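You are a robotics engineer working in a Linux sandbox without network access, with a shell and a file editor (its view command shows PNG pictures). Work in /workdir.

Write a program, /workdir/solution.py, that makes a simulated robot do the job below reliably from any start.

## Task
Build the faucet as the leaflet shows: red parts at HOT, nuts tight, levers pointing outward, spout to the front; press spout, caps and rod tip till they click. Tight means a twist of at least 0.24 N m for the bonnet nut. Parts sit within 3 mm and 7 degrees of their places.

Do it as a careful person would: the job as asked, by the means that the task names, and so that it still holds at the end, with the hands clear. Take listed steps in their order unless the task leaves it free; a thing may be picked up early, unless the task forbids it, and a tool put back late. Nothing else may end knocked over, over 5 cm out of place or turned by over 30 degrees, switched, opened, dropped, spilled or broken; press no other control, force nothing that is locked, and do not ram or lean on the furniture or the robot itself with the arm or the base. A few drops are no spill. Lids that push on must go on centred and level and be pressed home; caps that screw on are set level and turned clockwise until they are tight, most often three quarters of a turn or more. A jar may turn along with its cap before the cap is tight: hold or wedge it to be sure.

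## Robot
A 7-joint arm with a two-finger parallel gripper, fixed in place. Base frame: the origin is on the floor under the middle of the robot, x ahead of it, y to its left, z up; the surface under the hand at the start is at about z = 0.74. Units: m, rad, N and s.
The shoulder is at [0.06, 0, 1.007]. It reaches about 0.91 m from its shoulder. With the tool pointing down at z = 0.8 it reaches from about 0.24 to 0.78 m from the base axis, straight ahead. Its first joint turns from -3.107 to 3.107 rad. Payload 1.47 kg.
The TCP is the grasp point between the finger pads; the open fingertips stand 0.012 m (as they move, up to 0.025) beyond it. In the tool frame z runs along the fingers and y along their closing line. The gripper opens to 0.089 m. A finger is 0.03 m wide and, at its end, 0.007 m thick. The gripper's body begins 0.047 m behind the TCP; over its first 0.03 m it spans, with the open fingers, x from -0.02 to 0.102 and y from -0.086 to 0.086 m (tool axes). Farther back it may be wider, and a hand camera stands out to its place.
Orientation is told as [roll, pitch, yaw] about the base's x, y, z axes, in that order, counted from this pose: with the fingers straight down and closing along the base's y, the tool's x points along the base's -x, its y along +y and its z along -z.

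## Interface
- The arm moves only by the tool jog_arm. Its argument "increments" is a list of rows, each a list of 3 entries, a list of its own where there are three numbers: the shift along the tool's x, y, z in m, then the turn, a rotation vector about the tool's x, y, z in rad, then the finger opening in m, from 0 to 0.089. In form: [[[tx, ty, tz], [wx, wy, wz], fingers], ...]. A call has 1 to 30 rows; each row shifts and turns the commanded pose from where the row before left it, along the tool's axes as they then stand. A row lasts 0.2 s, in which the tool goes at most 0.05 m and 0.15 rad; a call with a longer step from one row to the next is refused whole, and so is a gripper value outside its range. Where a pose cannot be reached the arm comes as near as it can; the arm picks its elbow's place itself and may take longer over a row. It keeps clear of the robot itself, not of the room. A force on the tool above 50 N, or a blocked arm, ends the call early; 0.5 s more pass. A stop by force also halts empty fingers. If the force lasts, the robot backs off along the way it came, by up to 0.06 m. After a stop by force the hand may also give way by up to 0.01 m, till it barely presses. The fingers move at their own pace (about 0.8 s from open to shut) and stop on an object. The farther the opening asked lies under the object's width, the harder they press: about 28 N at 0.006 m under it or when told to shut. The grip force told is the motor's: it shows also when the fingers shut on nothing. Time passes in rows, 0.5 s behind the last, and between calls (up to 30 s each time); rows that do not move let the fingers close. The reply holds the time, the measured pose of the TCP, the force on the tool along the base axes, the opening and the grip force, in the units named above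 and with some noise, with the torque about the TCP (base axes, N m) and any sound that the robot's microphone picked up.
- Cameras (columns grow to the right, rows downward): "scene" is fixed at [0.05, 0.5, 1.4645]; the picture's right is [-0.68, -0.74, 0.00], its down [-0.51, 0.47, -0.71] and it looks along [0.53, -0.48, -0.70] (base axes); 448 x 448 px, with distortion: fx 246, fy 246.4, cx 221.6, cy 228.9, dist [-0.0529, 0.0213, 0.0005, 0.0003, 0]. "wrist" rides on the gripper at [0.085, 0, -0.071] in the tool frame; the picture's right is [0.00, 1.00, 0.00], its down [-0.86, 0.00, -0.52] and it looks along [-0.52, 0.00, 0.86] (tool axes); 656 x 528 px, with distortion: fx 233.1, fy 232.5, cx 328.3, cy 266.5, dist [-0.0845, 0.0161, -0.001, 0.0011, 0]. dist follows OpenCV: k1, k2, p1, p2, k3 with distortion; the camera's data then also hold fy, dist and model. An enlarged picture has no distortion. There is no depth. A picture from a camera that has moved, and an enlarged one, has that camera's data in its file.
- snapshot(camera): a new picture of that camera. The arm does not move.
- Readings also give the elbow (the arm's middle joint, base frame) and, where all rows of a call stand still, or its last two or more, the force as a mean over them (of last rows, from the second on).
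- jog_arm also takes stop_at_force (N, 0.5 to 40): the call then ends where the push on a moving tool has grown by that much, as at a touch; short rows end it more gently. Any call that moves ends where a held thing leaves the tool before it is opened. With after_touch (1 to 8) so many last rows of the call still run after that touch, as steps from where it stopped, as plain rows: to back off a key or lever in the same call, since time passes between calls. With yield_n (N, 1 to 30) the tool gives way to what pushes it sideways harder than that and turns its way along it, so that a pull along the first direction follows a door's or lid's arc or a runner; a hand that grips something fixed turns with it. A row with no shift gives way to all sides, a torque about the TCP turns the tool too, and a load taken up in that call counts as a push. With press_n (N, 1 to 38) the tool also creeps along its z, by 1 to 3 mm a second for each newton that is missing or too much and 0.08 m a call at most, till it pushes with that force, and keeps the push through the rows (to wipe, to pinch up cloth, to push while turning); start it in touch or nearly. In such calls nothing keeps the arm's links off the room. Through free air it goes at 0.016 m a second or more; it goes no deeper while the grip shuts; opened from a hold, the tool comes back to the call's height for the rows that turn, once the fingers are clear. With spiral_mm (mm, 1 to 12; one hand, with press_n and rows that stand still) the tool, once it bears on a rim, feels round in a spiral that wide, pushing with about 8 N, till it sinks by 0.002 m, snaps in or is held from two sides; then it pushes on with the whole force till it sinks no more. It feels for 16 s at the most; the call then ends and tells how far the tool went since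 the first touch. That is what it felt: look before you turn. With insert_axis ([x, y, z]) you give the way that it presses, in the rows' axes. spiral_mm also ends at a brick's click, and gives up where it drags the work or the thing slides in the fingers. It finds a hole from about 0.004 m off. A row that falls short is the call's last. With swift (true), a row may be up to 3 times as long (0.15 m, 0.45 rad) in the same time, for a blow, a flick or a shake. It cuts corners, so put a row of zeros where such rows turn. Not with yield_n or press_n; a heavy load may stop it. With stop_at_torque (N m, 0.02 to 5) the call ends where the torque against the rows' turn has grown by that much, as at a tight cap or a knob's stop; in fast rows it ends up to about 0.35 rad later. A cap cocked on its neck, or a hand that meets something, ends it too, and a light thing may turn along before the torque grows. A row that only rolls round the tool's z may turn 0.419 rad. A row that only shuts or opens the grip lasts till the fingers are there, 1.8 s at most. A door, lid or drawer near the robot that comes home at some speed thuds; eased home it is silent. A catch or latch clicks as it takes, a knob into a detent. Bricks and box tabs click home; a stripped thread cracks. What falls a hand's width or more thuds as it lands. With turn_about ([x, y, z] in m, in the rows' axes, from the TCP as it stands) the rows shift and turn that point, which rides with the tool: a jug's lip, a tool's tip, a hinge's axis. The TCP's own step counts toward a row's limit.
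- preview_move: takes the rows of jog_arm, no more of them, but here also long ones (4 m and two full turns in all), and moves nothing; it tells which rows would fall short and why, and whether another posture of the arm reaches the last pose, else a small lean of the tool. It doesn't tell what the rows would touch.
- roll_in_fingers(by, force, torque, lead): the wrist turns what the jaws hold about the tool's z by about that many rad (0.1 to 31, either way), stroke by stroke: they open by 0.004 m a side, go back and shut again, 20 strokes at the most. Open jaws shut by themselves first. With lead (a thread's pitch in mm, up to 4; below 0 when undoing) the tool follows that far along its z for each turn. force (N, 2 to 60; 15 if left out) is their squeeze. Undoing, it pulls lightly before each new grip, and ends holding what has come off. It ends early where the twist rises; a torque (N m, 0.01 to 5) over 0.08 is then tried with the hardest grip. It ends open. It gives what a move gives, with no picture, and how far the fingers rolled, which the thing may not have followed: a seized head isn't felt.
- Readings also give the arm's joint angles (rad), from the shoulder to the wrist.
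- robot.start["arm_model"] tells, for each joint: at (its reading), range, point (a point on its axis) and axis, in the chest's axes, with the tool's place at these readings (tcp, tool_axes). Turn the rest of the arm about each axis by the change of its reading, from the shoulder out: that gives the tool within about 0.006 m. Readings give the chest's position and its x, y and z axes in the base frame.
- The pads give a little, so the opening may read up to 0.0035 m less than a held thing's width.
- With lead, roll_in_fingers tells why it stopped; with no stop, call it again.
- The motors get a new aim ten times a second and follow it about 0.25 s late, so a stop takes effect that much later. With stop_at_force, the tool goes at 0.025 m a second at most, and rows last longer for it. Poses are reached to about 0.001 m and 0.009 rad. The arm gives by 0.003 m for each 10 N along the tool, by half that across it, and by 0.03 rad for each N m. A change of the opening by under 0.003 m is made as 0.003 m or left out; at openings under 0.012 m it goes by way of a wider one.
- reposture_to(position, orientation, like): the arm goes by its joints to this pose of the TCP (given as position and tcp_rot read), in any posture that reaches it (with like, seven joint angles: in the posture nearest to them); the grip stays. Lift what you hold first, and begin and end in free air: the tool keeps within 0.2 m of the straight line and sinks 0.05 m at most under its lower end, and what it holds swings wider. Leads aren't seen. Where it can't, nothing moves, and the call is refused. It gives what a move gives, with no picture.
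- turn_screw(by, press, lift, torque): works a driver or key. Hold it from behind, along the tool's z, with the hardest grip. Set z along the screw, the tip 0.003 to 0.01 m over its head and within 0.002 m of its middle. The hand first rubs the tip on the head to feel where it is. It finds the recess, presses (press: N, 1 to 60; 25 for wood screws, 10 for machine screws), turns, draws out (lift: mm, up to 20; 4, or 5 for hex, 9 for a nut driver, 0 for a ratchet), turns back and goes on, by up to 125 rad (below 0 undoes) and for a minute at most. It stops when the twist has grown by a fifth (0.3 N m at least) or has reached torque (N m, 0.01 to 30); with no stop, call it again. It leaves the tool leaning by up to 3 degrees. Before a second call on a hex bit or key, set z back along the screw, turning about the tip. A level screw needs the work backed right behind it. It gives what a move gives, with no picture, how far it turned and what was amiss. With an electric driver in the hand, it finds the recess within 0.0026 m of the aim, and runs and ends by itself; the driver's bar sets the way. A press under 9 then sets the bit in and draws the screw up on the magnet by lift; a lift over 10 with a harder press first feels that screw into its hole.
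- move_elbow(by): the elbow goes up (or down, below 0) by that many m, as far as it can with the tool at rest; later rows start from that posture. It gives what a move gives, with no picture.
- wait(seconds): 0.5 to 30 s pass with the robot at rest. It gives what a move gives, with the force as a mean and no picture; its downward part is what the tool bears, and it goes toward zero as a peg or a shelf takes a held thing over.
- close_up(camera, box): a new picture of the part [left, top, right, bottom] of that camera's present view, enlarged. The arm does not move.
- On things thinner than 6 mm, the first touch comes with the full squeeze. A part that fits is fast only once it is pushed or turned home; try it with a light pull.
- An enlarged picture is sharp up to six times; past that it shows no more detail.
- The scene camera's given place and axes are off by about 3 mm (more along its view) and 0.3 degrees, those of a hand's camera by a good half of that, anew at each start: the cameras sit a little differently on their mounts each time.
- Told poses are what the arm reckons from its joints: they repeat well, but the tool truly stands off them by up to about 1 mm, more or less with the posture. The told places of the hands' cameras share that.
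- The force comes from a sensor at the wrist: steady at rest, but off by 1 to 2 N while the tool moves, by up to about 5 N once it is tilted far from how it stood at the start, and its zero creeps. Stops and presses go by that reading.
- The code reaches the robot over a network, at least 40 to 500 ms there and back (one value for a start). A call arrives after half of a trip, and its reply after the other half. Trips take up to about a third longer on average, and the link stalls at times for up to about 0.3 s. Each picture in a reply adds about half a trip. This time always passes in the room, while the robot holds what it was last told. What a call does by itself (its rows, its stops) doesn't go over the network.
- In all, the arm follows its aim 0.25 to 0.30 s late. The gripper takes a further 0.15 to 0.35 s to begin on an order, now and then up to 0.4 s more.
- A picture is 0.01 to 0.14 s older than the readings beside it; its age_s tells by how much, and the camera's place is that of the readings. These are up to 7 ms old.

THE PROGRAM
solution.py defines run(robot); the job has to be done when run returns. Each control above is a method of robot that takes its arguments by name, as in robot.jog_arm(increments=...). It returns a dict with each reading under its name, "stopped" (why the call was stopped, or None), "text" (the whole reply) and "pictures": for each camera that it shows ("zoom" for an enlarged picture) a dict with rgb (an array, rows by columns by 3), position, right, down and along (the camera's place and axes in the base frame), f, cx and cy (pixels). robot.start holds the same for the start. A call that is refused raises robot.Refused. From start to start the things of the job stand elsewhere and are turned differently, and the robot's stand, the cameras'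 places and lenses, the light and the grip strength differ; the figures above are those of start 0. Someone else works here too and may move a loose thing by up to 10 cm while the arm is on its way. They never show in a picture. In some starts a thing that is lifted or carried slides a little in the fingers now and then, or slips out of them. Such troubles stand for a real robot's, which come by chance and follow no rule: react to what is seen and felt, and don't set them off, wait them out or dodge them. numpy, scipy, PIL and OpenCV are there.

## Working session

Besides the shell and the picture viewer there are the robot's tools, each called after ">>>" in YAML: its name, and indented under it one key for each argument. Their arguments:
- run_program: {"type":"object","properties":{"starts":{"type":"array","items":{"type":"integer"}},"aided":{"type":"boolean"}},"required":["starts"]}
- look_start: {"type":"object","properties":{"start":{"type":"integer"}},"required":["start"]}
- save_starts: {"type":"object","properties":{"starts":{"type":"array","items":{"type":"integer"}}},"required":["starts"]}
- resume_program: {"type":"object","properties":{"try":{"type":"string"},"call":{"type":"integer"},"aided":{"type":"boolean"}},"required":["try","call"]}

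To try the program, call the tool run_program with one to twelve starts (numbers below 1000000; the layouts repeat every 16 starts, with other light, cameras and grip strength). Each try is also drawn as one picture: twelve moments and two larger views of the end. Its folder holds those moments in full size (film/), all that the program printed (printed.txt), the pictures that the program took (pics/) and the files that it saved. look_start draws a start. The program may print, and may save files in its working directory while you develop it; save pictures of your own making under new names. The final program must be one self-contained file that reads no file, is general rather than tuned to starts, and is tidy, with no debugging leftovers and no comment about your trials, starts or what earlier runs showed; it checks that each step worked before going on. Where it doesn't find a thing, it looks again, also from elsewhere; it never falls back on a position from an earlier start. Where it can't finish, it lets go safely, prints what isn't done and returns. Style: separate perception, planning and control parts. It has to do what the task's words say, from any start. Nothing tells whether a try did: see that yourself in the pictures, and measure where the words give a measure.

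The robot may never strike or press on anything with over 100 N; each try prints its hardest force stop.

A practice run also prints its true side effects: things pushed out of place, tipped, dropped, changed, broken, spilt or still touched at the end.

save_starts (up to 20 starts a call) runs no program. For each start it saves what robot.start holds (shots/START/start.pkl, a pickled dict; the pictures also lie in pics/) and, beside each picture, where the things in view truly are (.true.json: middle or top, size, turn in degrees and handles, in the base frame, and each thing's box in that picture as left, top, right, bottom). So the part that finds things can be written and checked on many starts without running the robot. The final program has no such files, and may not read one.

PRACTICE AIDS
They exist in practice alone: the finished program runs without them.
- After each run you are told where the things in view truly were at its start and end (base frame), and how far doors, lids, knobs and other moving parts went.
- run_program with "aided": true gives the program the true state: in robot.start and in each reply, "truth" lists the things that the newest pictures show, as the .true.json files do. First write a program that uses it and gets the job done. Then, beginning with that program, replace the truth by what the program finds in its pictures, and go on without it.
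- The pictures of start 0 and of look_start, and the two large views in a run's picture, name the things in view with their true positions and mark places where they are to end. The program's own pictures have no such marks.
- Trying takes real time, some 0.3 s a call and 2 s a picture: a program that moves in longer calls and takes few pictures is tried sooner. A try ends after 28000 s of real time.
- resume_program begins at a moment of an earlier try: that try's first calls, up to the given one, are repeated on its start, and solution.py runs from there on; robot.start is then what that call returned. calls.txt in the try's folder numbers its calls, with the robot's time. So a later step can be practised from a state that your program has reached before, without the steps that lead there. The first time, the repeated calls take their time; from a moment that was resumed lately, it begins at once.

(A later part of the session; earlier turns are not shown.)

```bash
cd /workdir; cat src/c_search.py src/d_planning.py
```

```text
@dataclass(eq=False)
class Part:
    kind: Kind
    pose: Pose
    score: float = 0.0
    seated: bool = False

    @property
    def centre(self):
        return self.pose(self.kind.mesh.centre)

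    def overlaps(self, things):
        """Whether this part and one of the things would take up the same room."""
        mine = self.pose(self.kind.mesh.surface)
        for mesh, pose in things:
            other = pose(mesh.surface)
            top = max(min(mine[:, 2].max(), other[:, 2].max()), mine[:, 2].min(), other[:, 2].min())
            a, b = (cKDTree(points[points[:, 2] <= top, :2]) for points in (mine, other))
            if max((a.query(b.data)[0] < 2.5 * MM).mean(), (b.query(a.data)[0] < 2.5 * MM).mean()) > 0.35:
                return True
        return False


def colour_mask(view, colour, mat, things):
    """Where the picture shows one of the parts' colours, leaving out the known things."""
    here, around = (tints(cv2.medianBlur(view.rgb, size)) for size in (3, 101))
    red, blue, light = np.moveaxis(here - [*mat.tint[:2], 0], -1, 0)
    shade = light / np.maximum(around[..., 2], 0.01)
    odd = (np.linalg.norm((here - around)[..., :2], axis=-1) > 0.05) | (shade > 1.25) | (shade < 0.55)
    table = (np.linalg.norm((here - mat.table_tint)[..., :2], axis=-1) < 0.13) & (light > 0.6 * mat.table_tint[2])
    bare = (np.hypot(red, blue) < 0.05) & (abs(light / mat.tint[2] - 1) < 0.25)
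    odd &= ~np.where(mat.covers(view.on_level(np.indices(view.size).T, mat.frame.t[2])), bare, table)
    masks = {"red": (red > 0.5) & (blue > -0.3),
             "blue": (blue > 0.3) & (red < 0.05),
             "brass": odd & (blue < np.interp(light, [0.7, 0.95], [-0.45, 0.15])),
             "black": odd & (light < 0.75 * mat.tint[2]) & (blue > -0.03),
             "wood": odd & (red > 0.26) & (red < 0.55) & (blue > -0.45),
             "dark": shade < 0.75,
             "chrome": odd}
    free = np.ones(light.shape, np.uint8)
    for mesh, pose in [*things, *view.blockers]:
        for quad in np.clip(view.project(pose(mesh.quads)), -1e4, 1e4).astype(np.int32):
            cv2.fillConvexPoly(free, quad, 0)
    free = cv2.erode(free, np.ones((7, 7)))
    return np.pad(cv2.GaussianBlur(np.float32(masks[colour] * free), (0, 0), 3)[1:-1, 1:-1], 1)


def attitudes(kind, toppled, turned=False):
    """Ways in which a part may rest on a level surface."""
    def headings(sides):
        return [upright([0, 0, 0], yaw) for yaw in np.arange(0, 2 * np.pi / sides - 1e-6, 15 * DEG)]

    poses = headings(kind.sides) if kind.sides else [Pose()]
    if turned:
        poses = headings(1)
    if kind.mesh is SPOUT:
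        poses += [heading @ Pose(R=turn(X * side * 96 * DEG)) for heading in headings(1) for side in (1, -1)]
    return [pose.shifted(-pose(kind.mesh.centre) * [1, 1, 0] - Z * pose(kind.mesh.vertices)[:, 2].min())
            for pose in poses]


def marked(view, mask, points):
    """How many of the points show in the picture, and how many of those lie in the mask."""
    pixels = np.clip(np.round(view.project(points)).astype(int), 0, view.size - 1)
    return np.array([view.shows(points).sum(-1), mask[pixels[..., 1], pixels[..., 0]].sum(-1)])


def proposals(views, masks, kind, mat, spots, toppled, count):
    """Rough poses at which the pictures show the part's colour."""
    spots = np.c_[spots[:, :2], mat.height_at(spots)]
    poses, seen = attitudes(kind, toppled), [view.shows(spots, -30) for view in views]
    tally = np.zeros((2, len(poses), len(spots)), np.float32)
    for k, pose in enumerate(poses):
        for view, mask, inside in zip(views, masks, seen):
            tally[:, k, inside] += marked(view, mask, spots[inside, None] + pose(kind.marks))
    shares = tally[1] / (np.maximum(tally[0], len(kind.marks)) + 1)
    found = []
    while len(found) < count and shares.max() > 0.25:
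        k, spot = np.unravel_index(shares.argmax(), shares.shape)
        found.append(poses[k].shifted(spots[spot]))
        alike = [np.trace(pose.R.T @ poses[k].R) > 2.7 for pose in poses]
        shares[np.ix_(alike, np.linalg.norm(spots - spots[spot], axis=1) < 0.013)] = 0
    return found


def leanings(mesh, pose, pivot, mat):
    """The pose as it would rest, and the ways in which it could lean over the mat's edge there."""
    outward, beyond = mat.nearest_edge(pose(mesh.centre))
    tilts = np.array([0, 12, 17, 23, 31, 41] if abs(beyond) < min(mesh.radius, 0.03) + 8 * MM else [0]) * DEG
    return [mat.rest(mesh, pose.turned(np.cross(Z, outward) * tilt, pivot)) for tilt in tilts]


def find_parts(views, kind, mat, spots, things, toppled=False):
    """Candidates for parts of a kind at the spots, scored by outline and colour; the best first."""
    masks = [colour_mask(view, kind.colour, mat, things) for view in views]
    held = Mesh(*kind.mesh.stacks, *kind.holder.mesh.stacks) if kind.holder else kind.mesh
    matches, found = [], []
    for rough in proposals(views, masks, kind, mat, spots, toppled, 300 if kind.colour == "chrome" else 80):
        centre, mesh = rough(kind.marks.mean(0)), held if rough.tilt < 0.1 else kind.mesh
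        off_middle = np.array([abs(view.project(centre) / view.size - 0.5).max() for view in views])
        showing = np.flatnonzero(off_middle <= max(off_middle.min(), 0.45))
        coarse = [views[k].coarse(centre, 0.9 * MM) for k in showing]
        turns = np.array([-5, 0, 5] if kind.sides else [0]) * DEG
        poses = [pose for angle in turns for pose in leanings(mesh, rough.turned(Z * angle, centre), centre, mat)]
        for score, pose in search(coarse, mesh, poses, disc(0.009 + mesh.radius / 9, 1.1 * MM)):
            pose = mat.rest(mesh, pose)
            if mat.hover(mesh, pose) < 3.5 * MM:
                matches.append((score, pose, mesh, showing, coarse))
                break
    for _, pose, mesh, showing, coarse in sorted(matches, key=lambda match: -match[0])[:4 * kind.count + 10]:
        spread = [0.003, 0.003, 0.0005, 0.03, 0.03, 0.1]
        pose, score = refine([views[k] for k in showing], mesh, pose, spread, reaches=(8, 5, 3, 3))
        coloured = max(marked(views[k], masks[k], pose(kind.marks))[1] for k in showing)
        clear = np.mean([view.match(mesh, pose, np.zeros((1, 3)), 200) for view in coarse])
        found.append(Part(kind, pose, (score / 2 + clear) * min(0.7 + coloured / len(kind.marks), 1)))
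    return sorted(found, key=lambda part: -part.score)


def fit_nearby(view, mesh, pose):
    """The pose of a thing whose place is known to a few millimetres and whose height is known, and its score."""
    found = search([view.coarse(pose.t, 0.3 * MM)], mesh, [pose], disc(3 * MM, 0.3 * MM))[0][1]
    return max((refine([view], mesh, start, [0.8 * MM, 0.8 * MM, 0, 0, 0, 0.015])
                for start in (pose, found)), key=lambda fit: fit[1])


def fit_on_post(views, kind, seat):
    """The pose of a part that is on its post but may have stopped short or askew, and its score."""
    tips = [Z * 0] + [turn(Z * a) @ X * tilt * DEG for tilt in (9, 18, 28) for a in np.arange(8) * np.pi / 4]
    turns = np.arange(0, 360 / kind.sides, 15) * DEG if kind.sides else [0]
    poses = [seat.turned(Z * angle).turned(tip, seat(kind.mesh.centre)) for tip in tips for angle in turns]
    shifts = (disc(4 * MM, 1 * MM)[:, None] + np.arange(-6, 32, 1.3)[:, None] * Z * MM).reshape(-1, 3)
    found = search([view.coarse(seat.t, 0.7 * MM) for view in views], kind.mesh, poses, shifts)
    return max((refine(views, kind.mesh, pose, [0.002, 0.002, 0.002, 0.08, 0.08, 0.1], reaches=(8, 5, 3))
                for _, pose in found[:4]), key=lambda fit: fit[1])


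def fit_in_hand(view, mesh, hand, held):
    """The pose of a held part in the tool's frame, and its score. It may have slid between the pads."""
    spread = np.array([0.8 * MM, 0.5 * MM, 0.8 * MM, 0.01, 0.02, 0.02])
    pose, score = refine([view], mesh, hand @ held, spread, hand.R, reaches=(12, 6, 3))
    slides = disc(0.012, 0.6 * MM)[:, [0, 2, 1]] @ hand.R.T
    poses = [hand @ held.turned(Y * angle * DEG, Z * 0.015) for angle in np.arange(-24, 25, 3)]
    for _, slid in search([view.coarse(pose(mesh.centre), 0.45 * MM)], mesh, poses, slides)[:3]:
        slid, slid_score = refine([view], mesh, slid, spread * [2, 1, 2, 1, 3, 1], hand.R, reaches=(8, 5, 3))
        if slid_score > score + 0.04:
            pose, score = slid, slid_score
    return hand.inverse() @ pose, score


def fit_resting(views, kind, guess, mat):
    """The precise pose of a loose part in close pictures, and the share of its outline that was found."""
    mesh, pivot = kind.mesh, guess(kind.marks.mean(0))
    level = guess.turned(swing(guess.axis, Z), pivot) if guess.tilt < 60 * DEG else guess
    turns = np.array([-8, -4, 0, 4, 8] if kind.sides or guess.tilt > 60 * DEG else [0]) * DEG
    poses = [pose for angle in turns for pose in leanings(mesh, level.turned(Z * angle, pivot), pivot, mat)]
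    coarse, fits = [view.coarse(pivot, 0.55 * MM) for view in views], []
    for _, pose in search(coarse, mesh, [guess, *poses], disc(0.012, 0.7 * MM))[:5]:
        loose = 0.06 if pose.tilt > 5 * DEG or kind.sides == 1 else 0.02
        pose, score = refine(views, mesh, pose, [0.003, 0.003, 0.001, loose, loose, 0.1], reaches=(8, 5, 3))
        fits.append((score - max(mat.hover(mesh, pose) - 1.5 * MM, 0) / (30 * MM), pose))
    return max(fits, key=lambda fit: fit[0])[::-1]


# ======================================================================================================
# Planning
# ======================================================================================================

SHOULDER = np.array([0.06, 0, 1.007])
DOWNWARD = np.diag([-1.0, 1, -1])


def azimuth(point):
    point = np.asarray(point)
    return np.arctan2(point[..., 1], point[..., 0] - SHOULDER[0])


def hand_pose(t, roll=0.0, lean=np.zeros(3)):
    """A tool pose: pointing down with its camera outward, then rolled about the vertical, then leaned."""
    return Pose(t, turn(lean) @ turn(Z * (azimuth(t) + np.pi + roll)) @ DOWNWARD)


def lean_of(hand):
    return swing(-Z, hand.axis)


def roll_of(hand):
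    side = hand.R[..., 0]
    level = side + (hand.axis - Z) * side[..., 2:] / np.maximum(1 - hand.axis[..., 2:], 1e-6)
    return wrap(np.arctan2(level[..., 1], level[..., 0]) - azimuth(hand.t))


def between(start, goal, roll, step):
    """Poses from start to goal that keep the last joint off its stops, and the roll at their end."""
    lean, last_lean, last_roll = lean_of(start), lean_of(goal), roll_of(goal)
    if abs(wrap(last_roll - roll)) < 0.2:
        last_roll = roll + wrap(last_roll - roll)
    for count in itertools.count(1 + int(np.linalg.norm(goal.t - start.t) / step)):
        poses = [hand_pose(start.t + u * (goal.t - start.t), roll + u * (last_roll - roll),
                           lean + u * (last_lean - lean)) for u in np.linspace(0, 1, count + 1)]
        if all(np.trace(a.R.T @ b.R) > 1 + 2 * np.cos(0.14) for a, b in zip(poses, poses[1:])):
            return poses[1:], last_roll


def within_reach(hand):
    """The wrist's centre lies on a circle around the tool's axis; the arm has to span the way to it."""
    x, y, z = np.einsum("...ji,...j->i...", hand.R, SHOULDER - hand.t)
    span = np.hypot(np.hypot(x, y) - 0.076, z + 0.2467)
    return (0.2 < span) & (span < 0.635) & (abs(roll_of(hand)) < 2.25) & (hand.axis[..., 2] < -0.33)


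def strain(hand):
    """A cost for how awkward it is for the arm to get to a pose from above; infinite where it cannot."""
    roll, lean = abs(roll_of(hand)), np.arccos(np.clip(-hand.axis[..., 2], -1, 1))
    cost = 0.1 * roll + np.maximum(roll - 1.8, 0) + 0.5 * lean + 1.5 * np.maximum(lean - 0.5, 0)
    return np.where(within_reach(hand) & within_reach(hand.shifted(0.03 * (Z - hand.axis))), cost, np.inf)


def box_points(boxes, shares):
    """Points of the boxes, at the given shares of their extents."""
    shares = np.array(list(itertools.product(shares, repeat=3)))
    return (boxes[:, None, :, 0] + shares * np.diff(boxes)[:, None, :, 0]).reshape(-1, 3)


def gaps_to_boxes(points, boxes):
    """How far each point stays outside each box."""
    return np.maximum(boxes[:, :, 0] - points[:, None], points[:, None] - boxes[:, :, 1]).max(-1)


class Obstacles:
    """What the hand has to keep clear of: the table, the mat, the deck, the leaflet's board, and things."""

    def __init__(self, mat, deck, things):
        self.things = things
        self.points = np.vstack([np.zeros((1, 3))] + [pose(mesh.surface) for mesh, pose in things])
        self.floor = mat.frame.t[2]
        (depth, length), slab = mat.half, SLAB.vertices.max(0)
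        board = mat.frame @ Pose([depth, 0, -MAT_THICKNESS], turn(Y * 0.6))
        self.blocks = [(pose.inverse(), np.array(extents, float)) for pose, extents in (
            (mat.frame, [[(-2, 2), (-2, 2), (-1, -MAT_THICKNESS)], [(-depth, depth), (-length, length), (-1, 0)]]),
            (deck, [[(-slab[0], slab[0]), (-slab[1], slab[1]), (-1, SLAB_TOP)],
                    [(-slab[0] - 0.012, slab[0] + 0.012), (-0.03, 0.03), (-1, 0.014)],
                    [(-0.03, 0.03), (-slab[1] - 0.012, slab[1] + 0.012), (-1, 0.014)]]),
            (board, [[(0, 0.2), (-0.34, 0.34), (0, 0.33)]]))]

    def clearance(self, hand, opening):
        """The hand's least distance to the blocks and to the things. Its body counts as 5 mm thicker."""
        boxes = hand_boxes(opening) * MM
        boxes[8:] += [-5 * MM, 5 * MM]
        samples, near = hand(box_points(boxes, (0, 0.5, 1))), hand.inverse()(self.points)
        near = near[(abs(near[:, :2]) < 0.12).all(1) & (near[:, 2] < 0.05)]
        return (min(gaps_to_boxes(back(samples), extents).min() for back, extents in self.blocks),
                gaps_to_boxes(near, boxes).min(initial=0.02))

    def top_along(self, start, goal, width):
        """The height of the tallest thing within a strip between two points."""
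        way, points = (goal - start)[:2], self.points[:, :2] - start[:2]
        share = np.clip(points @ way / (way @ way + 1e-9), 0, 1)
        inside = np.linalg.norm(points - share[:, None] * way, axis=1) < width
        return self.points[inside, 2].max(initial=self.floor + 0.045)

    def hide(self, eye, point, radius):
        """Whether a thing stands in the line of sight to a ball."""
        sight = unit(eye - point)
        rays = self.points - point
        return bool(((np.linalg.norm(np.cross(rays, sight), axis=1) < 7 * MM) & (rays @ sight > radius)).any())


def plan_view(obstacles, mount, opening, point, radius, distance, roll, slant):
    """A tool pose from which the camera sees a ball, as near to the wished one as room and reach allow."""
    outward = np.cross(unit((point - SHOULDER) * [1, 1, 0]), Z)
    options = itertools.product((0, 0.2, 0.4, 0.6), (1, 1.25, 1.5), (0, 0.4, -0.4, 0.8, -0.8, 1.3, -1.3))
    fallback = None
    for lean, farther, aside in sorted(options, key=lambda o: 2 * o[0] + 3 * o[1] + abs(o[2])):
        hand = hand_pose(point, roll + aside, outward * lean)
        hand = hand.shifted(hand.R @ (distance * farther * np.array([np.sin(slant), 0, -np.cos(slant)]) - mount.t))
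        if within_reach(hand) and min(obstacles.clearance(hand, opening)) > 0.012:
            if not obstacles.hide(hand(mount.t), point, radius):
                return hand
            fallback = fallback or hand
    return fallback


@cache
def grips(kind):
    """Ways to hold a part, as a stack of tool poses in the part's frame, and a cost for how poor each hold is.
    The fingers close across the part's axis; they may lean, and meet the axis off their middle."""
    (low, high), holds = kind.band, []
    for lean, aside, rise in itertools.product(np.array([0, 8, -8, 16, -16, 24, -24, 33, -33, 45, -45]) * DEG,
                                               (0, 6, -6, 10.5, -10.5), (0, 1.5, 3.5, 7, 12)):
        touching = min(high - low - rise, (15 - aside * np.sign(lean)) / (abs(np.sin(lean)) + 1e-9))
        if touching > 4.4:
            holds.append((0.04 * abs(aside) + 0.03 * rise + 0.15 * max(9 - touching, 0), lean, aside, 0, low + rise))
    for lean, depth in itertools.product(np.array([45, 56, 67, 78, 90, 96]) * DEG, (5, 8, 12)):
        holds += [(0.06 * (12 - depth), side * lean, 0, depth, (low + high) / 2 - shift)
                  for side in (1, -1) for shift in (0, (high - low) / 2)]
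    costs, poses = [], []
    boxes = np.vstack([hand_boxes((kind.width + spare) * MM) for spare in (0, 14)]) * MM
    for cost, lean, aside, depth, height in holds:
        R = turn(Y * lean) @ DOWNWARD
        grip = Pose(Z * height * MM - R @ [aside * MM, 0, fingertips(kind.width * MM) - depth * MM], R)
        for angle in np.arange(0, 360, 90 if kind.sides else 10) * DEG:
            pose = upright([0, 0, 0], angle) @ grip
            if kind.sides or angle == 0:
                clear = gaps_to_boxes(pose.inverse()(kind.mesh.surface), boxes).min() > -0.8 * MM
            if clear:
                costs.append(cost + 2.5 * min(abs(lean), 0.8))
                poses.append(pose)
    return Pose([pose.t for pose in poses], [pose.R for pose in poses]), np.array(costs)


def grip_costs(obstacles, kind, pose):
    """The strain of each grip on a part at a pose; infinite where the hand would be in the table."""
    hands = pose @ grips(kind)[0]
    corners = box_points(hand_boxes(kind.width * MM) * MM, (0, 1))
    lowest = (hands.R[:, 2] @ corners.T).min(1) + hands.t[:, 2]
    return np.where(lowest > obstacles.floor - MAT_THICKNESS, strain(hands), np.inf)


def room_for(obstacles, kind, hand, margin=1.1 * MM):
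    """A cost for the lack of room, and the finger opening, for taking or leaving a part with the hand at a pose.
    Returns None if the hand does not fit in."""
    width, options = kind.width * MM, []
    if obstacles.clearance(hand, width - 3 * MM)[0] < margin:
        return None
    for spare, cost in ((14 * MM, 0), (8 * MM, 0.35)):
        if min(obstacles.clearance(hand, width + spare)) > margin:
            room = min(obstacles.clearance(hand.shifted(-hand.axis * 6 * MM), width + spare))
            options.append((cost + 0.25 * max(6 - room / MM, 0), width + spare))
    return min(options, default=None)


def plan_seat(obstacles, kind, grip, seats):
    """Which of the seats suits a held part best, and the opening to let go with. None if none does."""
    plans = []
    for seat in seats:
        cost = strain(seat @ grip)
        room = np.isfinite(cost) and room_for(obstacles, kind, seat @ grip, margin=-1 * MM)
        if room:
            plans.append((cost + room[0], seat, room[1]))
    return min(plans, key=lambda plan: plan[0])[1:] if plans else None


@dataclass
class Transfer:
    """How to take a part, and the seats that it is taken for."""
    cost: float
    grip: Pose
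    opening: float
    seats: list


def plan_transfer(obstacles, kind, pose, seats, shunned=(), limit=np.inf):
    """The best way to take a part so that it can be brought to one of the seats. Hand orientations near the
    shunned ones cost extra. Returns None if there is no way that costs less than the limit."""
    if not seats:
        return None
    (stack, costs), best = grips(kind), None
    at_seats = np.array([grip_costs(obstacles, kind, seat) for seat in seats])
    costs = costs + grip_costs(obstacles, kind, pose) + at_seats.min(0)
    for hand in shunned:
        costs += ((pose.R @ stack.R) * hand.R).sum((1, 2)) > 1 + 2 * np.cos(25 * DEG)
    for k in np.argsort(costs):
        if costs[k] >= limit:
            break
        room = room_for(obstacles, kind, pose @ stack[k])
        if not room or costs[k] + room[0] >= limit:
            continue
        if any(room_for(obstacles, kind, seats[i] @ stack[k])
               for i in np.argsort(at_seats[:, k])[:8] if np.isfinite(at_seats[i, k])):
            best, limit = Transfer(costs[k] + room[0], stack[k], room[1], seats), costs[k] + room[0]
    return best


def plan_detour(obstacles, kind, pose, seats, rests):
    """The first transfer on a way to the seats that puts the part down at some of the rests, or None."""
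    for _ in range(3):
        onward, limit = [], np.inf
        for rest in rests:
            transfer = plan_transfer(obstacles, kind, rest, seats, limit=limit)
            if transfer:
                onward, limit = [*onward, (transfer.cost, rest)], min(limit, transfer.cost + 0.5)
        seats = [rest for cost, rest in onward if cost < limit]
        transfer = plan_transfer(obstacles, kind, pose, seats)
        if transfer:
            return transfer
        rests = [rest for rest in rests if rest not in seats]
    return None


def free_spot(obstacles, mat, deck):
    """The place on the mat with the most room around it, rather near the robot than far."""
    spots = grid(mat.frame, *(np.arange(0.03 - half, half - 0.03, 0.01) for half in mat.half)).reshape(-1, 3)
    taken = np.vstack([obstacles.points, deck(SLAB.surface)])
    room = np.minimum(cKDTree(taken[:, :2]).query(spots[:, :2])[0],
                      (mat.half - abs(mat.frame.inverse()(spots)[:, :2])).min(1))
    return spots[np.argmax(room - 0.3 * np.maximum(np.linalg.norm((spots - SHOULDER)[:, :2], axis=1) - 0.55, 0))]


def plan_way(obstacles, start, goal, opening, load=None):
    """Waypoints that go up, across above everything on the way, and down. `load` holds the points of a held
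    part in the tool's frame. Near the end of the arm's reach the way up bends inward."""
    below = box_points(hand_boxes(opening) * MM, (0, 1))
    below = below if load is None else np.vstack([below, load])
    hang = max(-(below @ hand.R[2]).min() for hand in (start, *between(start, goal, roll_of(start), 1)[0]))
    height = obstacles.top_along(start.t, goal.t, 0.2) + hang + 0.018
    ends = []
    for hand in (start, goal):
        top = hand.shifted(Z * max(height - hand.t[2], 0))
        for _ in range(8):
            if within_reach(hand_pose(top.t, 0, lean_of(top))):
                break
            top = top.shifted(unit((SHOULDER - top.t) * [1, 1, 0]) * 0.01)
        ends.append(top)
    return [*ends, goal]
```

```bash
cd /workdir; cat src/e_control.py
```

```text
# ======================================================================================================
# Control
# ======================================================================================================

class Trouble(Exception):
    """A step did not go as planned."""


class Dropped(Trouble):
    """The part has left the fingers."""


class Arm:
    """Moves the arm and the fingers, and keeps the latest readings."""
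    GIVE = 0.6 * MM  # how far the tool yields to a newton

    def __init__(self, robot):
        self.robot, self.opening, self.holding, self.clicks = robot, WIDEST, None, 0
        self.zero = np.zeros(3)
        self.note(robot.start)

    def note(self, reply, aim=None):
        """Takes in a reply. The joints move in small jumps, so a small miss shifts the aim only in part."""
        self.reply, self.width = reply, reply["grip_width"]
        self.pose = Pose(reply["position"], Rotation.from_euler("xyz", reply["tcp_rot"]).as_matrix() @ DOWNWARD)
        self.force = np.array(reply.get("mean force", reply["contact_force"])) - self.zero
        self.clicks += any(word in str(reply.get("heard")) for word in ("snap", "click"))
        if aim is None or reply.get("stopped") or np.linalg.norm(self.pose.t - aim.t) > 1.3 * MM:
            self.aim = self.pose
        else:
            self.aim = aim.shifted(0.5 * (self.pose.t - aim.t)).turned(0.5 * turn_vector(self.pose.R @ aim.R.T))
        if self.holding and self.width < max(self.holding - 6 * MM, self.holding / 2):
            self.holding = None
            raise Dropped("the part left the fingers")

    def command(self, control, aim=None, **arguments):
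        try:
            self.note(control(**arguments), aim)
        except self.robot.Refused as refusal:
            raise Trouble(f"the robot refused a move ({refusal})") from refusal

    def rows(self, poses):
        return [[(a.R.T @ (b.t - a.t)).tolist(), turn_vector(a.R.T @ b.R).tolist(), float(self.opening)]
                for a, b in zip([self.aim, *poses], poses)]

    def near(self, pose, distance):
        return np.linalg.norm(self.pose.t - pose.t) < distance and np.trace(self.pose.R.T @ pose.R) > 2.998

    def follow(self, poses, **guards):
        """Runs through the poses. Returns False if the move was stopped on the way or fell short."""
        for k in range(0, len(poses), 30):
            batch = poses[k:k + 30]
            self.command(self.robot.jog_arm, batch[-1], increments=self.rows(batch), **guards)
            if self.reply["stopped"] or not self.near(batch[-1], 4 * MM):
                return False
        return True

    def path(self, *waypoints, step=0.04):
        poses, here = [], self.aim
        roll = wrap(roll_of(here) + self.reply["joint angles"][6]) - self.reply["joint angles"][6]
        for there in waypoints:
            leg, roll = between(here, there, roll, step)
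            poses, here = poses + leg, there
        return poses

    def move(self, *waypoints, step=0.04):
        """Moves through free air."""
        if self.follow(self.path(*waypoints, step=step)):
            return
        goal = waypoints[-1]
        if self.reply["stopped"] or np.linalg.norm(self.pose.t - goal.t) > 0.02 or not self.follow(self.path(goal)):
            raise Trouble(f"the arm fell short ({self.reply['stopped'] or 'out of reach'})")

    def settle(self, goal, point=np.zeros(3)):
        """Brings a point of the tool's frame precisely to its place, and zeroes the force there."""
        for _ in range(4):
            self.move(goal)
            miss = goal.inverse()(self.pose(point))
            if np.linalg.norm(miss[:2] - point[:2]) < 0.4 * MM and abs(miss[2] - point[2]) < 0.8 * MM:
                break
        self.zero, self.force = self.zero + self.force, np.zeros(3)

    def feel(self, goal, force=4, step=1.5 * MM):
        """Moves gently to the goal. Returns False if the tool touched something on the way."""
        return self.follow(self.path(goal, step=step), stop_at_force=force) and np.linalg.norm(self.force) < force

    def press(self, force, until=lambda: False):
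        """Pushes straight down with a rising force until `until` holds, then takes the load off again.
        Under load the arm bends outward, which the steps take back."""
        line = commanded = self.aim
        outward = unit((line.t - SHOULDER) * [1, 1, 0])
        for _ in range(14 + int(force / 2)):
            load = self.force[2]
            if load > force - 1 or until():
                break
            down = np.clip((force - load) * self.GIVE, 1 * MM, 3.5 * MM if load > 3 else 2 * MM)
            aside = 0.7 * (line.t - self.pose.t + self.force * self.GIVE) * [1, 1, 0]
            aside -= outward * 0.3 * down * (load > 1.5)
            goal = self.aim.shifted(aside - Z * down).turned(0.7 * turn_vector(line.R @ self.pose.R.T))
            commanded = commanded @ self.aim.inverse() @ goal
            self.follow(self.path(goal, step=2 * MM))
            if self.reply["stopped"]:
                commanded = self.pose
                break
        rest = line.shifted(Z * (self.pose.t[2] - line.t[2]))
        self.aim = commanded
        self.follow(self.path(rest, step=4 * MM))

    def rise(self, height):
        self.follow(self.path(self.aim.shifted(Z * height), step=0.015))

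    def back_off(self):
        """Lets go of whatever the fingers touch and draws the hand back."""
        self.set_fingers(self.width + 8 * MM if self.opening < self.width - 1 * MM else self.opening)
        self.follow(self.path(self.aim.shifted(-self.aim.axis * 0.045), step=0.015))

    def set_fingers(self, opening):
        self.opening, self.holding = float(np.clip(opening, 0, WIDEST)), None
        self.follow([self.aim] * 2)

    def grip(self, width):
        """Shuts the fingers. Returns whether they stopped on a thing of that width."""
        self.set_fingers(0)
        if width - 4.5 * MM < self.width < width + 1.5 * MM:
            self.holding = self.width
        return bool(self.holding)

    def screw(self, pitch, torque):
        """Turns what lies between the fingers clockwise. Returns whether it came up tight."""
        for _ in range(6):
            self.command(self.robot.roll_in_fingers, by=12, force=25, torque=torque, lead=pitch)
            self.opening = self.width
            if "twist" in str(self.reply["stopped"]) and abs(self.reply["fingers rolled"]) < 0.15:
                return True
        return False
```

```bash
cd /workdir; cat src/f_job.py
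```

```text
# ======================================================================================================
# The job: keeping track of the bench
# ======================================================================================================

SURE = 0.65  # the score from which a part that was seen from afar needs no closer look


class Bench:
    """Knows where everything is, and moves the camera about to find out."""

    def __init__(self, robot):
        self.robot, self.arm = robot, Arm(robot)
        self.eye = Eye(robot, self.arm)
        self.mat = self.deck = self.valves = None
        self.parts, self.fixtures = [], []
        self.decoys = []  # kinds and places that looked right from afar but not from near
        self.shunned = []  # hand poses with which the present step has been tried
        self.toppled = set()  # kinds of which a part may have fallen over

    def things(self, but=None):
        return self.fixtures + [(part.kind.mesh, part.pose) for part in self.parts if part is not but]

    def obstacles(self, but=None):
        return Obstacles(self.mat, self.deck, self.things(but))

    def loose(self, kind):
        return [part for part in self.parts if part.kind is kind and not part.seated]

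    def missing(self, kind):
        return kind.count - sum(part.kind is kind for part in self.parts)

    def place_deck(self, deck):
        self.deck, self.fixtures = deck, [(mesh, deck @ place) for mesh, place in FITTINGS.values()]

    def go(self, goal, part=None, held=None):
        """Takes the hand to the goal, over the things on the way."""
        load = part and held(part.kind.mesh.vertices)
        self.arm.move(*plan_way(self.obstacles(part), self.arm.aim, goal, self.arm.opening, load))

    def see(self, mesh, pose, margin=0.012, but=None):
        """A picture of a thing from where the hand is now."""
        point = pose(mesh.centre)
        around = [(m, p) for m, p in self.things(but) if m is not mesh and np.linalg.norm(p(m.centre) - point) < 0.13]
        return self.eye.look(point, mesh.radius + margin, around)

    def approach(self, point, radius, distance, roll, slant=0.55):
        """Brings the camera to where it sees a ball around the point."""
        hand = plan_view(self.obstacles(), self.eye.mount, self.arm.opening, point, radius, distance, roll, slant)
        if hand is None:
            raise Trouble("there is no place to look from")
        self.go(hand)

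    def find_deck(self):
        """Finds the mat and the deck on it, first with the scene's camera, then from above."""
        scene = View.of(self.robot.snapshot(camera="scene")["pictures"]["scene"])
        mat = find_mat(scene, TABLE_HEIGHT + MAT_THICKNESS)
        here = azimuth(mat.frame.t if mat else self.arm.pose.t)
        for heading in here + np.array([0, 0.3, -0.3, 0.7, -0.7, -1.2, -1.7]):
            lookout = hand_pose([SHOULDER[0] + 0.47 * np.cos(heading), 0.47 * np.sin(heading), 1.1])
            self.arm.move(self.arm.aim.shifted(Z * max(1.06 - self.arm.aim.t[2], 0)), lookout)
            view = self.eye.wide()
            self.mat = find_mat(view, TABLE_HEIGHT + MAT_THICKNESS)
            rough = self.mat and find_slab(view, self.mat)
            if rough:
                view = self.eye.look(rough.t, 0.15)
                deck, score = fit_deck(view, rough)
                self.valves = red_side(view, deck)
                if score > 0.3 and self.valves:
                    return self.place_deck(deck)
        raise Trouble("the deck is not in sight")

    def touch_deck(self):
        """The height of the deck's foot, felt with the shut fingers on its top."""
        arm = self.arm
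        arm.opening = 0.0
        spot = self.deck([0, 0.05, SLAB_TOP + fingertips(0)])
        hand = hand_pose(spot + Z * 8 * MM, wrap(self.deck.yaw - azimuth(spot)))
        self.go(hand)
        arm.settle(hand)
        if arm.feel(hand.shifted(-Z * 20 * MM), force=2.5, step=0.8 * MM):
            raise Trouble("the deck is not where it was seen")
        height = arm.pose.t[2] - fingertips(0) - SLAB_TOP
        arm.move(hand.shifted(Z * 0.04))
        arm.opening = WIDEST
        return height

    def calibrate(self):
        """Looks at the deck's fittings from all sides to learn how the camera sits on the hand."""
        height, sightings = self.touch_deck(), []
        plan = [("left", 0.18, -1.6, 0.6), ("left", 0.18, 0, 0.6), ("left", 0.18, 1.6, 0.6), ("stub", 0.3, 1.9, 0.3),
                ("stub", 0.18, 0.5, 0.6), ("stub", 0.3, -1.9, 0.5), ("right", 0.18, -1.6, 0.6),
                ("right", 0.18, 0, 0.6), ("right", 0.18, 1.6, 0.6)]
        for name, distance, roll, slant in plan:
            mesh, place = FITTINGS[name]
            pose = self.deck @ place
            self.approach(pose(mesh.centre), mesh.radius, distance, roll, slant)
            view = self.see(mesh, pose, margin=0.008)
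            pose = search([view.coarse(pose.t, 0.5 * MM)], mesh, [pose], disc(0.01, 0.7 * MM))[0][1]
            pose, score = refine([view], mesh, pose, [0.005, 0.005, 0.005, 0, 0, 0], reaches=(10, 5, 3, 3))
            if score > 0.55:
                sightings.append((self.arm.pose, place(mesh.centre), view.camera.inverse()(pose(mesh.centre))))
        if len(sightings) < 5:
            raise Trouble("the deck's fittings do not show clearly")
        self.eye.mount, deck = calibrate(sightings, self.eye.mount, self.deck, height)
        self.place_deck(deck)
        self.mat.frame.t[2] = deck.t[2]

    def overview(self, point, roll=0.0):
        self.arm.opening = WIDEST
        self.approach(point, 0.165, 0.4, wrap(self.deck.yaw - azimuth(point)) + roll, 0.35)
        return self.eye.look(point, 0.165)

    def spot(self, views, spots, kinds):
        """Adds the missing parts that the pictures show at the spots."""
        for kind in filter(self.missing, kinds):
            known = [thing for thing in self.things() if not kind.holder or thing[0] is not kind.holder.mesh]
            for part in find_parts(views, kind, self.mat, spots, [(SLAB, self.deck), *known], kind in self.toppled):
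                misleading = any(what is kind and np.linalg.norm(part.centre - at) < 0.015 for what, at in self.decoys)
                if self.missing(kind) and part.score > 0.42 and not misleading and not part.overlaps(known):
                    self.parts.append(part)
                    known.append((kind.mesh, part.pose))
                    self.note_holder(part)

    def note_holder(self, part):
        """A tall part that stands has its holder under it."""
        holder = part.kind.holder
        if holder and part.pose.tilt < 0.15 and part.score > SURE:
            beneath = [other for other in self.loose(holder) if np.linalg.norm(other.pose.t - part.pose.t) < 0.01]
            if beneath or self.missing(holder):
                self.parts = [other for other in self.parts if other not in beneath]
                self.parts.append(Part(holder, upright([*part.pose.t[:2], self.deck.t[2]]), 1.0))

    def survey(self, kinds, roll=0.0, reach=0.0):
        """Looks over the whole mat and the table around it, as far as `reach` more than usual."""
        (depth, length), frame = self.mat.half, self.mat.frame
        tiles = [(x * (depth * 0.6 + reach / 2), y * (length * 0.82 + reach), 0)
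                 for x, y in ((-1, -1), (1, -1), (1, 0), (-1, 0), (-1, 1), (1, 1))]
        views = [self.overview(point, roll) for point in frame(tiles)]
        if self.mat.table_tint is None:
            self.mat = trim_mat(views, self.mat, self.deck)
        xs = np.arange(-depth - 0.06 - reach, depth + 0.035 + reach, 5 * MM)
        ys = np.arange(-length - 0.08 - reach, length + 0.08 + reach, 5 * MM)
        self.spot(views, grid(frame, xs, ys).reshape(-1, 3), kinds)

    def verify(self, kind):
        """Takes a close look at the doubtful parts of a kind. Returns whether all of that kind are known."""
        for part in self.loose(kind):
            if part.score < SURE and not self.locate(part):
                self.parts.remove(part)
                self.decoys.append((kind, part.centre))
        return not self.missing(kind)

    def look_for(self, kind, point=None):
        """Looks for the missing parts of a kind, first around the point, then everywhere."""
        for roll in (0, 1.3) if point is not None else ():
            if self.verify(kind):
                return
            point = np.array([*point[:2], self.deck.t[2]])
            self.spot([self.overview(point, roll)], point + disc(0.14, 5 * MM), [kind])
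        for roll, reach in ((0.7, 0), (-0.7, 0.08)):
            if self.verify(kind):
                return
            self.survey([kind], roll, reach)
        if not self.verify(kind):
            self.decoys.clear()

    def take_stock(self):
        """Finds all loose parts anew, and makes sure of the tall ones first."""
        self.parts = [part for part in self.parts if part.seated or part.kind.name not in KINDS]
        self.survey(KINDS.values())
        for kind in sorted(KINDS.values(), key=lambda kind: -kind.mesh.radius):
            self.look_for(kind)
        for spout in self.loose(KINDS["spout"]):
            self.look_for(PEG, spout.centre)

    def close_views(self, mesh, pose, but=None):
        """Pictures of a thing from two sides."""
        views, self.arm.opening = [], WIDEST
        for roll in (0.9, -0.9) if roll_of(self.arm.aim) > 0 else (-0.9, 0.9):
            self.approach(pose(mesh.centre), mesh.radius, 0.19 + 0.7 * mesh.radius, roll)
            views.append(self.see(mesh, pose, margin=0.016, but=but))
        return views

    def locate(self, part):
        """Measures a loose part. Returns False if it is not there."""
        kind, views = part.kind, self.close_views(part.kind.mesh, part.pose)
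        fits = [fit_resting(views, kind, part.pose, self.mat)]
        if fits[0][1] < 0.55:
            coarse, spots = [view.coarse(part.centre, 0.6 * MM) for view in views], part.centre + disc(0.03, 4 * MM)
            others = find_parts(coarse, kind, self.mat, spots, [(SLAB, self.deck)], kind in self.toppled)
            fits += [fit_resting(views, kind, other.pose, self.mat) for other in others[:2]]
        pose, score = max(fits, key=lambda fit: fit[1])
        if score < (0.34 if kind.colour == "dark" else 0.42):
            return False
        part.pose, part.score = pose, 1.0
        self.note_holder(part)
        return True


# ======================================================================================================
# The job: the leaflet's steps
# ======================================================================================================

@dataclass
class Step:
    """A part and its place: the fitting, its foot's height over the mat in mm, and its headings on the deck."""
    kind: str
    fitting: str
    height: float
    headings: tuple = tuple(range(0, 360, 15))
    finish: str = None
    sinks: float = 0  # how far it goes down when it is screwed or pressed home
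    catches: float = 4  # how far over its place it stops, at the least, when it misses its way

    def __str__(self):
        return f"{self.kind} ({self.fitting})"


def leaflet(hot, cold):
    outward = {"left": (90,), "right": (-90,)}
    return [*(Step("ring", fitting, 20) for fitting in (hot, "stub", cold)),
            Step("red cartridge", hot, 24, (90, -90)), Step("blue cartridge", cold, 24, (90, -90)),
            *(Step("nut", valve, 40.9, finish="screw", sinks=4.7) for valve in (hot, cold)),
            *(Step("bell", valve, 30, catches=6) for valve in (hot, cold)),
            *(Step("lever", valve, 76, outward[valve], catches=8) for valve in (hot, cold)),
            Step("red cap", hot, 93.5, finish="push", sinks=1.5, catches=3.5),
            Step("blue cap", cold, 93.5, finish="push", sinks=1.5, catches=3.5),
            Step("rod", "guide", 20, catches=10),
            Step("tip", "guide", 106.6, finish="push", sinks=1.6, catches=3),
            Step("spout", "stub", 31.5, (180,), finish="press", sinks=1.5, catches=8)]


class Handler:
    """Takes one part, carries it and sets it down."""
    NUDGES = [(0, 0, 0), (0.8, 0, 0), (-0.8, 0, 0), (0, 0.7, 0), (0, -0.7, 0), (0, 0, 4), (0, 0, -4), (1.6, 0, 0),
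              (-1.6, 0, 0), (0.8, 0.8, 0), (-0.8, -0.8, 0), (0.8, -0.8, 0), (-0.8, 0.8, 0)]

    def __init__(self, bench, part):
        self.bench, self.arm, self.part, self.kind = bench, bench.arm, part, part.kind
        self.held = None  # the part's pose in the tool's frame

    def take(self, transfer):
        """Grips the part and lifts it."""
        bench, arm, part, kind = self.bench, self.arm, self.part, self.kind
        hand = part.pose @ transfer.grip
        back = fingertips(transfer.opening) - transfer.grip.inverse()(kind.mesh.vertices)[:, 2].min() + 0.018
        arm.opening = transfer.opening
        bench.shunned.append(hand)
        bench.go(hand.shifted(-hand.axis * back))
        pose, score = fit_nearby(bench.see(kind.mesh, part.pose), kind.mesh, part.pose)
        if score < 0.33:
            raise Trouble(f"the {kind.name} has moved")
        part.pose, hand = pose, pose @ transfer.grip
        arm.settle(hand.shifted(-hand.axis * (back - 0.012)))
        if not arm.feel(hand, step=3 * MM):
            if not arm.near(hand, 1.5 * MM):
                raise Trouble(f"something is in the way at the {kind.name}")
            arm.move(arm.aim.shifted(Z * 1 * MM))
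        if not arm.grip(kind.width * MM):
            raise Trouble(f"the fingers missed the {kind.name}")
        held = arm.pose.inverse() @ part.pose
        self.held = held.shifted(-Y * held([0, 0, kind.band[0] * MM])[1])
        arm.move(arm.aim.shifted(Z * 0.03), step=0.01)

    def look_in_hand(self):
        """Measures how the part sits in the fingers."""
        mesh, hand = self.kind.mesh, self.arm.pose
        view = self.bench.eye.look((hand @ self.held)(mesh.centre), mesh.radius + 0.008)
        held, score = fit_in_hand(view, mesh, hand, self.held)
        if score > 0.35:
            self.held = held
        self.part.pose = hand @ self.held

    def carry(self, seats, entry):
        """Carries the part to beside and above the best of the seats, from where the camera sees both.
        Returns that seat and the opening to let go with."""
        obstacles = self.bench.obstacles(self.part)
        for _ in range(4):
            held, plan = self.held, plan_seat(obstacles, self.kind, self.held.inverse(), seats)
            if plan is None:
                break
            seat, hand = plan[0], plan[0] @ held.inverse()
            aside = -0.035 * unit((hand.R[:, 0] + hand.R[:, 1] * (self.kind.mesh is LEVER) * 0.5) * [1, 1, 0])
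            hover = max(entry + 0.02, obstacles.top_along(seat.t, seat.t + aside, 0.028) - seat.t[2] + 0.01)
            goal = hand.shifted(aside + Z * hover)
            if np.linalg.norm(goal.t - self.arm.aim.t) > 0.09 or self.part.pose.t[2] < seat.t[2] + hover - 0.01:
                self.bench.go(goal, self.part, held)
            else:
                self.arm.move(goal)
            self.look_in_hand()
            if np.linalg.norm(self.held.t - held.t) < 2.5 * MM and np.trace(self.held.R.T @ held.R) > 2.995:
                return plan
        raise Trouble(f"the {self.kind.name} is held badly")

    def insert(self, seats, mesh, pose, slack=4 * MM):
        """Lowers the part onto or into a post, to within `slack` of a seat. Returns the opening to let go with."""
        arm, part = self.arm, self.part
        entry = pose(mesh.vertices)[:, 2].max() - seats[0].t[2]
        for nudges in (self.NUDGES[:7], self.NUDGES):
            seat, opening = self.carry(seats, entry)
            seen, score = fit_nearby(self.bench.see(mesh, pose, margin=0.004), mesh, pose)
            seat = seat.shifted((seen(mesh.centre) - pose(mesh.centre)) * [1, 1, 0] * (score > 0.35))
            above = seat.shifted(Z * (part.pose.t[2] - seat.t[2])) @ self.held.inverse()
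            arm.move(above)
            height, across = entry, upright([0, 0, 0], np.arctan2(*above.R[1::-1, 0]))
            for x, y, twist in nudges:
                if twist and not self.kind.sides:
                    continue
                hand = seat.shifted(across([x * MM, y * MM, 0])).turned(Z * twist * DEG) @ self.held.inverse()
                arm.settle(hand.shifted(Z * (height + 3 * MM)), self.held.t)
                arm.feel(hand.shifted(-Z * 2 * MM), step=2.5 * MM if height > 0.02 else 1.5 * MM)
                part.pose = arm.pose @ self.held
                height = part.pose.t[2] - seat.t[2]
                if height < slack:
                    return opening
                arm.move(arm.aim.shifted(Z * 3 * MM))
            arm.move(above, step=0.01)
            part.pose = arm.pose @ self.held
        raise Trouble(f"the {self.kind.name} does not go down")

    def let_go(self, opening):
        self.arm.set_fingers(opening)
        self.arm.move(self.arm.aim.shifted(-self.arm.aim.axis * 0.045), step=0.015)

    def rests(self):
        """Poses in which the part can be left for a while: on or in its holder, or on a free spot of the mat."""
        bench, kind = self.bench, self.kind
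        spot = free_spot(bench.obstacles(self.part), bench.mat, bench.deck)
        holder = self.free_holder()
        return [pose.shifted(holder.pose.t if holder and pose.tilt < 0.1 else spot)
                for pose in attitudes(kind, toppled=True, turned=True) if pose.tilt > 0.1 or holder or not kind.holder]

    def free_holder(self):
        """A holder for this part in which no other part stands, or None."""
        others = [part.pose.t for part in self.bench.parts if part.kind.holder and part is not self.part]
        return next((holder for holder in self.bench.loose(self.kind.holder)
                     if all(np.linalg.norm(holder.pose.t - at) > 0.012 for at in others)), None)

    def put_down(self, rests):
        """Leaves the held part in the best of the rests."""
        arm, holder = self.arm, self.free_holder()
        plan = plan_seat(self.bench.obstacles(self.part), self.kind, self.held.inverse(), rests)
        if plan is None:
            raise Trouble(f"there is no place to put the {self.kind.name} down")
        rests = [rest for rest in rests if np.allclose(rest.t[2], plan[0].t[2]) and abs(rest.tilt - plan[0].tilt) < 0.01]
        if holder and plan[0].tilt < 0.1:
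            opening = self.insert(rests, holder.kind.mesh, holder.pose)
        else:
            rest, opening = self.carry(rests, 0.0)
            hand = rest @ self.held.inverse()
            arm.settle(hand.shifted(Z * 0.012))
            arm.feel(hand.shifted(-Z * 4 * MM), force=2.5)
            self.part.pose = arm.pose @ self.held
        self.let_go(opening)

    def lay_down(self):
        """Lowers the part onto a free spot of the mat just as it sits in the fingers, and lets go."""
        bench, arm = self.bench, self.arm
        hang = max(self.held(self.kind.mesh.vertices)[:, 2].max(), fingertips(arm.width))
        hand = hand_pose(free_spot(bench.obstacles(self.part), bench.mat, bench.deck) + Z * (hang + 0.02))
        bench.go(hand, self.part, self.held)
        arm.settle(hand)
        arm.feel(hand.shifted(-Z * 0.04), force=2.5)
        self.part.pose = arm.pose @ self.held
        self.let_go(arm.width + 12 * MM)

    def give_up(self):
        """Gets the part out of the hand without dropping it."""
        self.arm.rise(0.04)
        try:
            self.put_down(self.rests())
        except Trouble:
            if self.arm.holding:
                self.arm.rise(0.04)
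                self.lay_down()

    def take_for(self, seats, located=False):
        """Takes the part in a grip that suits the seats, putting it down in between where that is needed."""
        bench, part = self.bench, self.part
        for _ in range(5):
            if not located and not bench.locate(part):
                raise Trouble(f"the {self.kind.name} is not where it was")
            obstacles, located = bench.obstacles(part), False
            transfer = plan_transfer(obstacles, self.kind, part.pose, seats, bench.shunned)
            if transfer:
                return self.take(transfer)
            if self.free_holder():
                bench.locate(self.free_holder())
            transfer = plan_detour(obstacles, self.kind, part.pose, seats, self.rests())
            if transfer is None:
                break
            self.take(transfer)
            self.put_down(transfer.seats)
        raise Trouble(f"the hand cannot get at the {self.kind.name}")


class Fitter:
    """Carries out one step of the leaflet."""

    def __init__(self, bench, step):
        self.bench, self.arm, self.step, self.kind = bench, bench.arm, step, KINDS[step.kind]
        foot = bench.deck @ FITTINGS[step.fitting][1]
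        self.seats = [foot @ upright([0, 0, step.height * MM], heading * DEG) for heading in step.headings]
        stems = [(part.kind.mesh, part.pose) for part in bench.parts
                 if part.seated and part.kind.mesh in (CARTRIDGE, ROD) and np.linalg.norm(part.pose.t - foot.t) < 0.03]
        self.post = stems[0] if stems else (FITTINGS[step.fitting][0], foot)
        self.handler, self.placed, self.askew, self.clicks = None, False, False, 0

    @property
    def part(self):
        return self.handler.part

    def nearest_seat(self):
        return max(self.seats, key=lambda seat: np.trace(seat.R.T @ self.part.pose.R))

    def clicked(self):
        return self.arm.clicks > self.clicks

    def place(self):
        """Brings a part to its seat and lets go of it there."""
        bench, arm = self.bench, self.arm
        if not self.askew:
            bench.look_for(self.kind)
            if not bench.loose(self.kind):
                raise Trouble(f"the {self.kind.name} is nowhere to be seen")
            self.handler = Handler(bench, min(bench.loose(self.kind), key=lambda part: np.linalg.norm(
                part.centre - self.seats[0].t) + part.pose.tilt))
        self.handler.take_for(self.seats, located=self.askew)
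        self.clicks = arm.clicks
        opening = self.handler.insert(self.seats, *self.post, slack=0.48 * self.step.catches * MM)
        if self.step.finish in ("push", "press"):
            arm.press(12 if self.step.finish == "push" else 42, self.clicked)
        self.handler.let_go(opening)
        self.part.pose, self.placed = self.nearest_seat(), True

    def screw(self):
        """Screws the nut down until it is tight."""
        arm, kind = self.arm, self.kind
        hand = hand_pose(self.part.pose.t + Z * (kind.band[0] * MM + fingertips(kind.width * MM)))
        arm.opening = (kind.width + 14) * MM
        self.bench.go(hand.shifted(Z * 0.045))
        arm.settle(hand.shifted(Z * 0.02))
        if not arm.feel(hand, step=3 * MM):
            raise Trouble("something is in the way at the nut")
        arm.settle(hand)
        tight = arm.screw(pitch=1.5, torque=0.35)
        self.handler.let_go(arm.opening)
        if not tight:
            raise Trouble("the nut does not come tight")

    def push(self):
        """Presses the part home with the shut fingertips."""
        arm, points = self.arm, self.kind.mesh.surface
        top = points[np.hypot(*points[:, :2].T) < 4 * MM, 2].max()
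        hand = hand_pose(self.part.pose.t + Z * (top + fingertips(0)))
        self.bench.go(hand.shifted(Z * 0.04))
        arm.set_fingers(0)
        arm.settle(hand.shifted(Z * 5 * MM))
        arm.feel(hand.shifted(-Z * 4 * MM), force=3)
        arm.press(42, self.clicked)
        arm.move(hand.shifted(Z * 0.03))
        if not self.clicked():
            raise Trouble(f"the {self.kind.name} does not click")

    def sits(self, pose, low, high):
        """Whether a pose is on the seat's axis, level and rightly turned, and between two heights over it in mm."""
        off = self.nearest_seat().inverse() @ pose
        turned = bool(self.kind.sides) and abs(off.yaw) > 6 * DEG
        return np.hypot(*off.t[:2]) < 2.5 * MM and low < off.t[2] / MM < high and off.tilt < 6.5 * DEG and not turned

    def check(self):
        """Looks whether the part is home: from where the hand is and, if in doubt, from two more sides."""
        mesh, sinks = self.kind.mesh, self.step.sinks
        home = self.nearest_seat().shifted(-Z * sinks * MM)
        self.arm.set_fingers(0.06)
        views = [self.bench.see(mesh, home)]
        for doubt in (False, True):
            views += self.bench.close_views(mesh, home) if doubt else []
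            shifts = np.arange(-2, 12, 0.4)[:, None] * Z * MM
            pose = search([view.coarse(home.t, 0.4 * MM) for view in views], mesh, [home], shifts)[0][1]
            pose, score = refine(views, mesh, pose, [0.4 * MM, 0.4 * MM, 3 * MM, 0.03, 0.03, 0.05])
            if score > 0.5 and self.sits(pose, -sinks - 2.2, -sinks + 2.2):
                self.part.pose, self.part.seated = home.turned(Z * (home.inverse() @ pose).yaw), True
                return
        raise Trouble(f"the {self.kind.name} does not sit right")

    def free_hand(self):
        if self.arm.holding:
            self.handler.give_up()
        else:
            self.arm.back_off()

    def recover(self):
        """Frees the hand after trouble, and finds out where things are now."""
        bench = self.bench
        self.free_hand()
        self.placed = self.askew = False
        if self.handler and self.handler.held:
            bench.toppled.add(self.kind)
            seat = self.nearest_seat()
            pose, score = fit_on_post(bench.close_views(self.kind.mesh, seat.shifted(Z * 0.01)), self.kind, seat)
            if score > 0.55:
                self.part.pose = pose
                self.placed = self.sits(pose, -self.step.sinks - 2, 2)
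                self.askew = not self.placed
                return
        self.handler = None
        bench.take_stock()

    def run(self):
        self.bench.shunned = []
        for attempt in range(7):
            try:
                if attempt:
                    self.recover()
                if not self.placed:
                    self.place()
                if self.step.finish == "screw":
                    self.screw()
                if self.step.finish in ("push", "press") and not self.clicked():
                    self.push()
                return self.check()
            except Trouble as trouble:
                print(f"{self.step}: {trouble}")
        self.free_hand()
        raise Trouble(f"{self.step} failed again and again")


def run(robot):
    bench, steps = Bench(robot), leaflet("left", "right")
    try:
        bench.find_deck()
        bench.calibrate()
        bench.take_stock()
        steps = leaflet(*bench.valves)
        while steps:
            Fitter(bench, steps[0]).run()
            steps.pop(0)
        print("The faucet is built.")
    except Trouble as trouble:
        print(f"Stopped: {trouble}. Not done: {', '.join(map(str, steps))}.")
    bench.arm.rise(0.1)
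```

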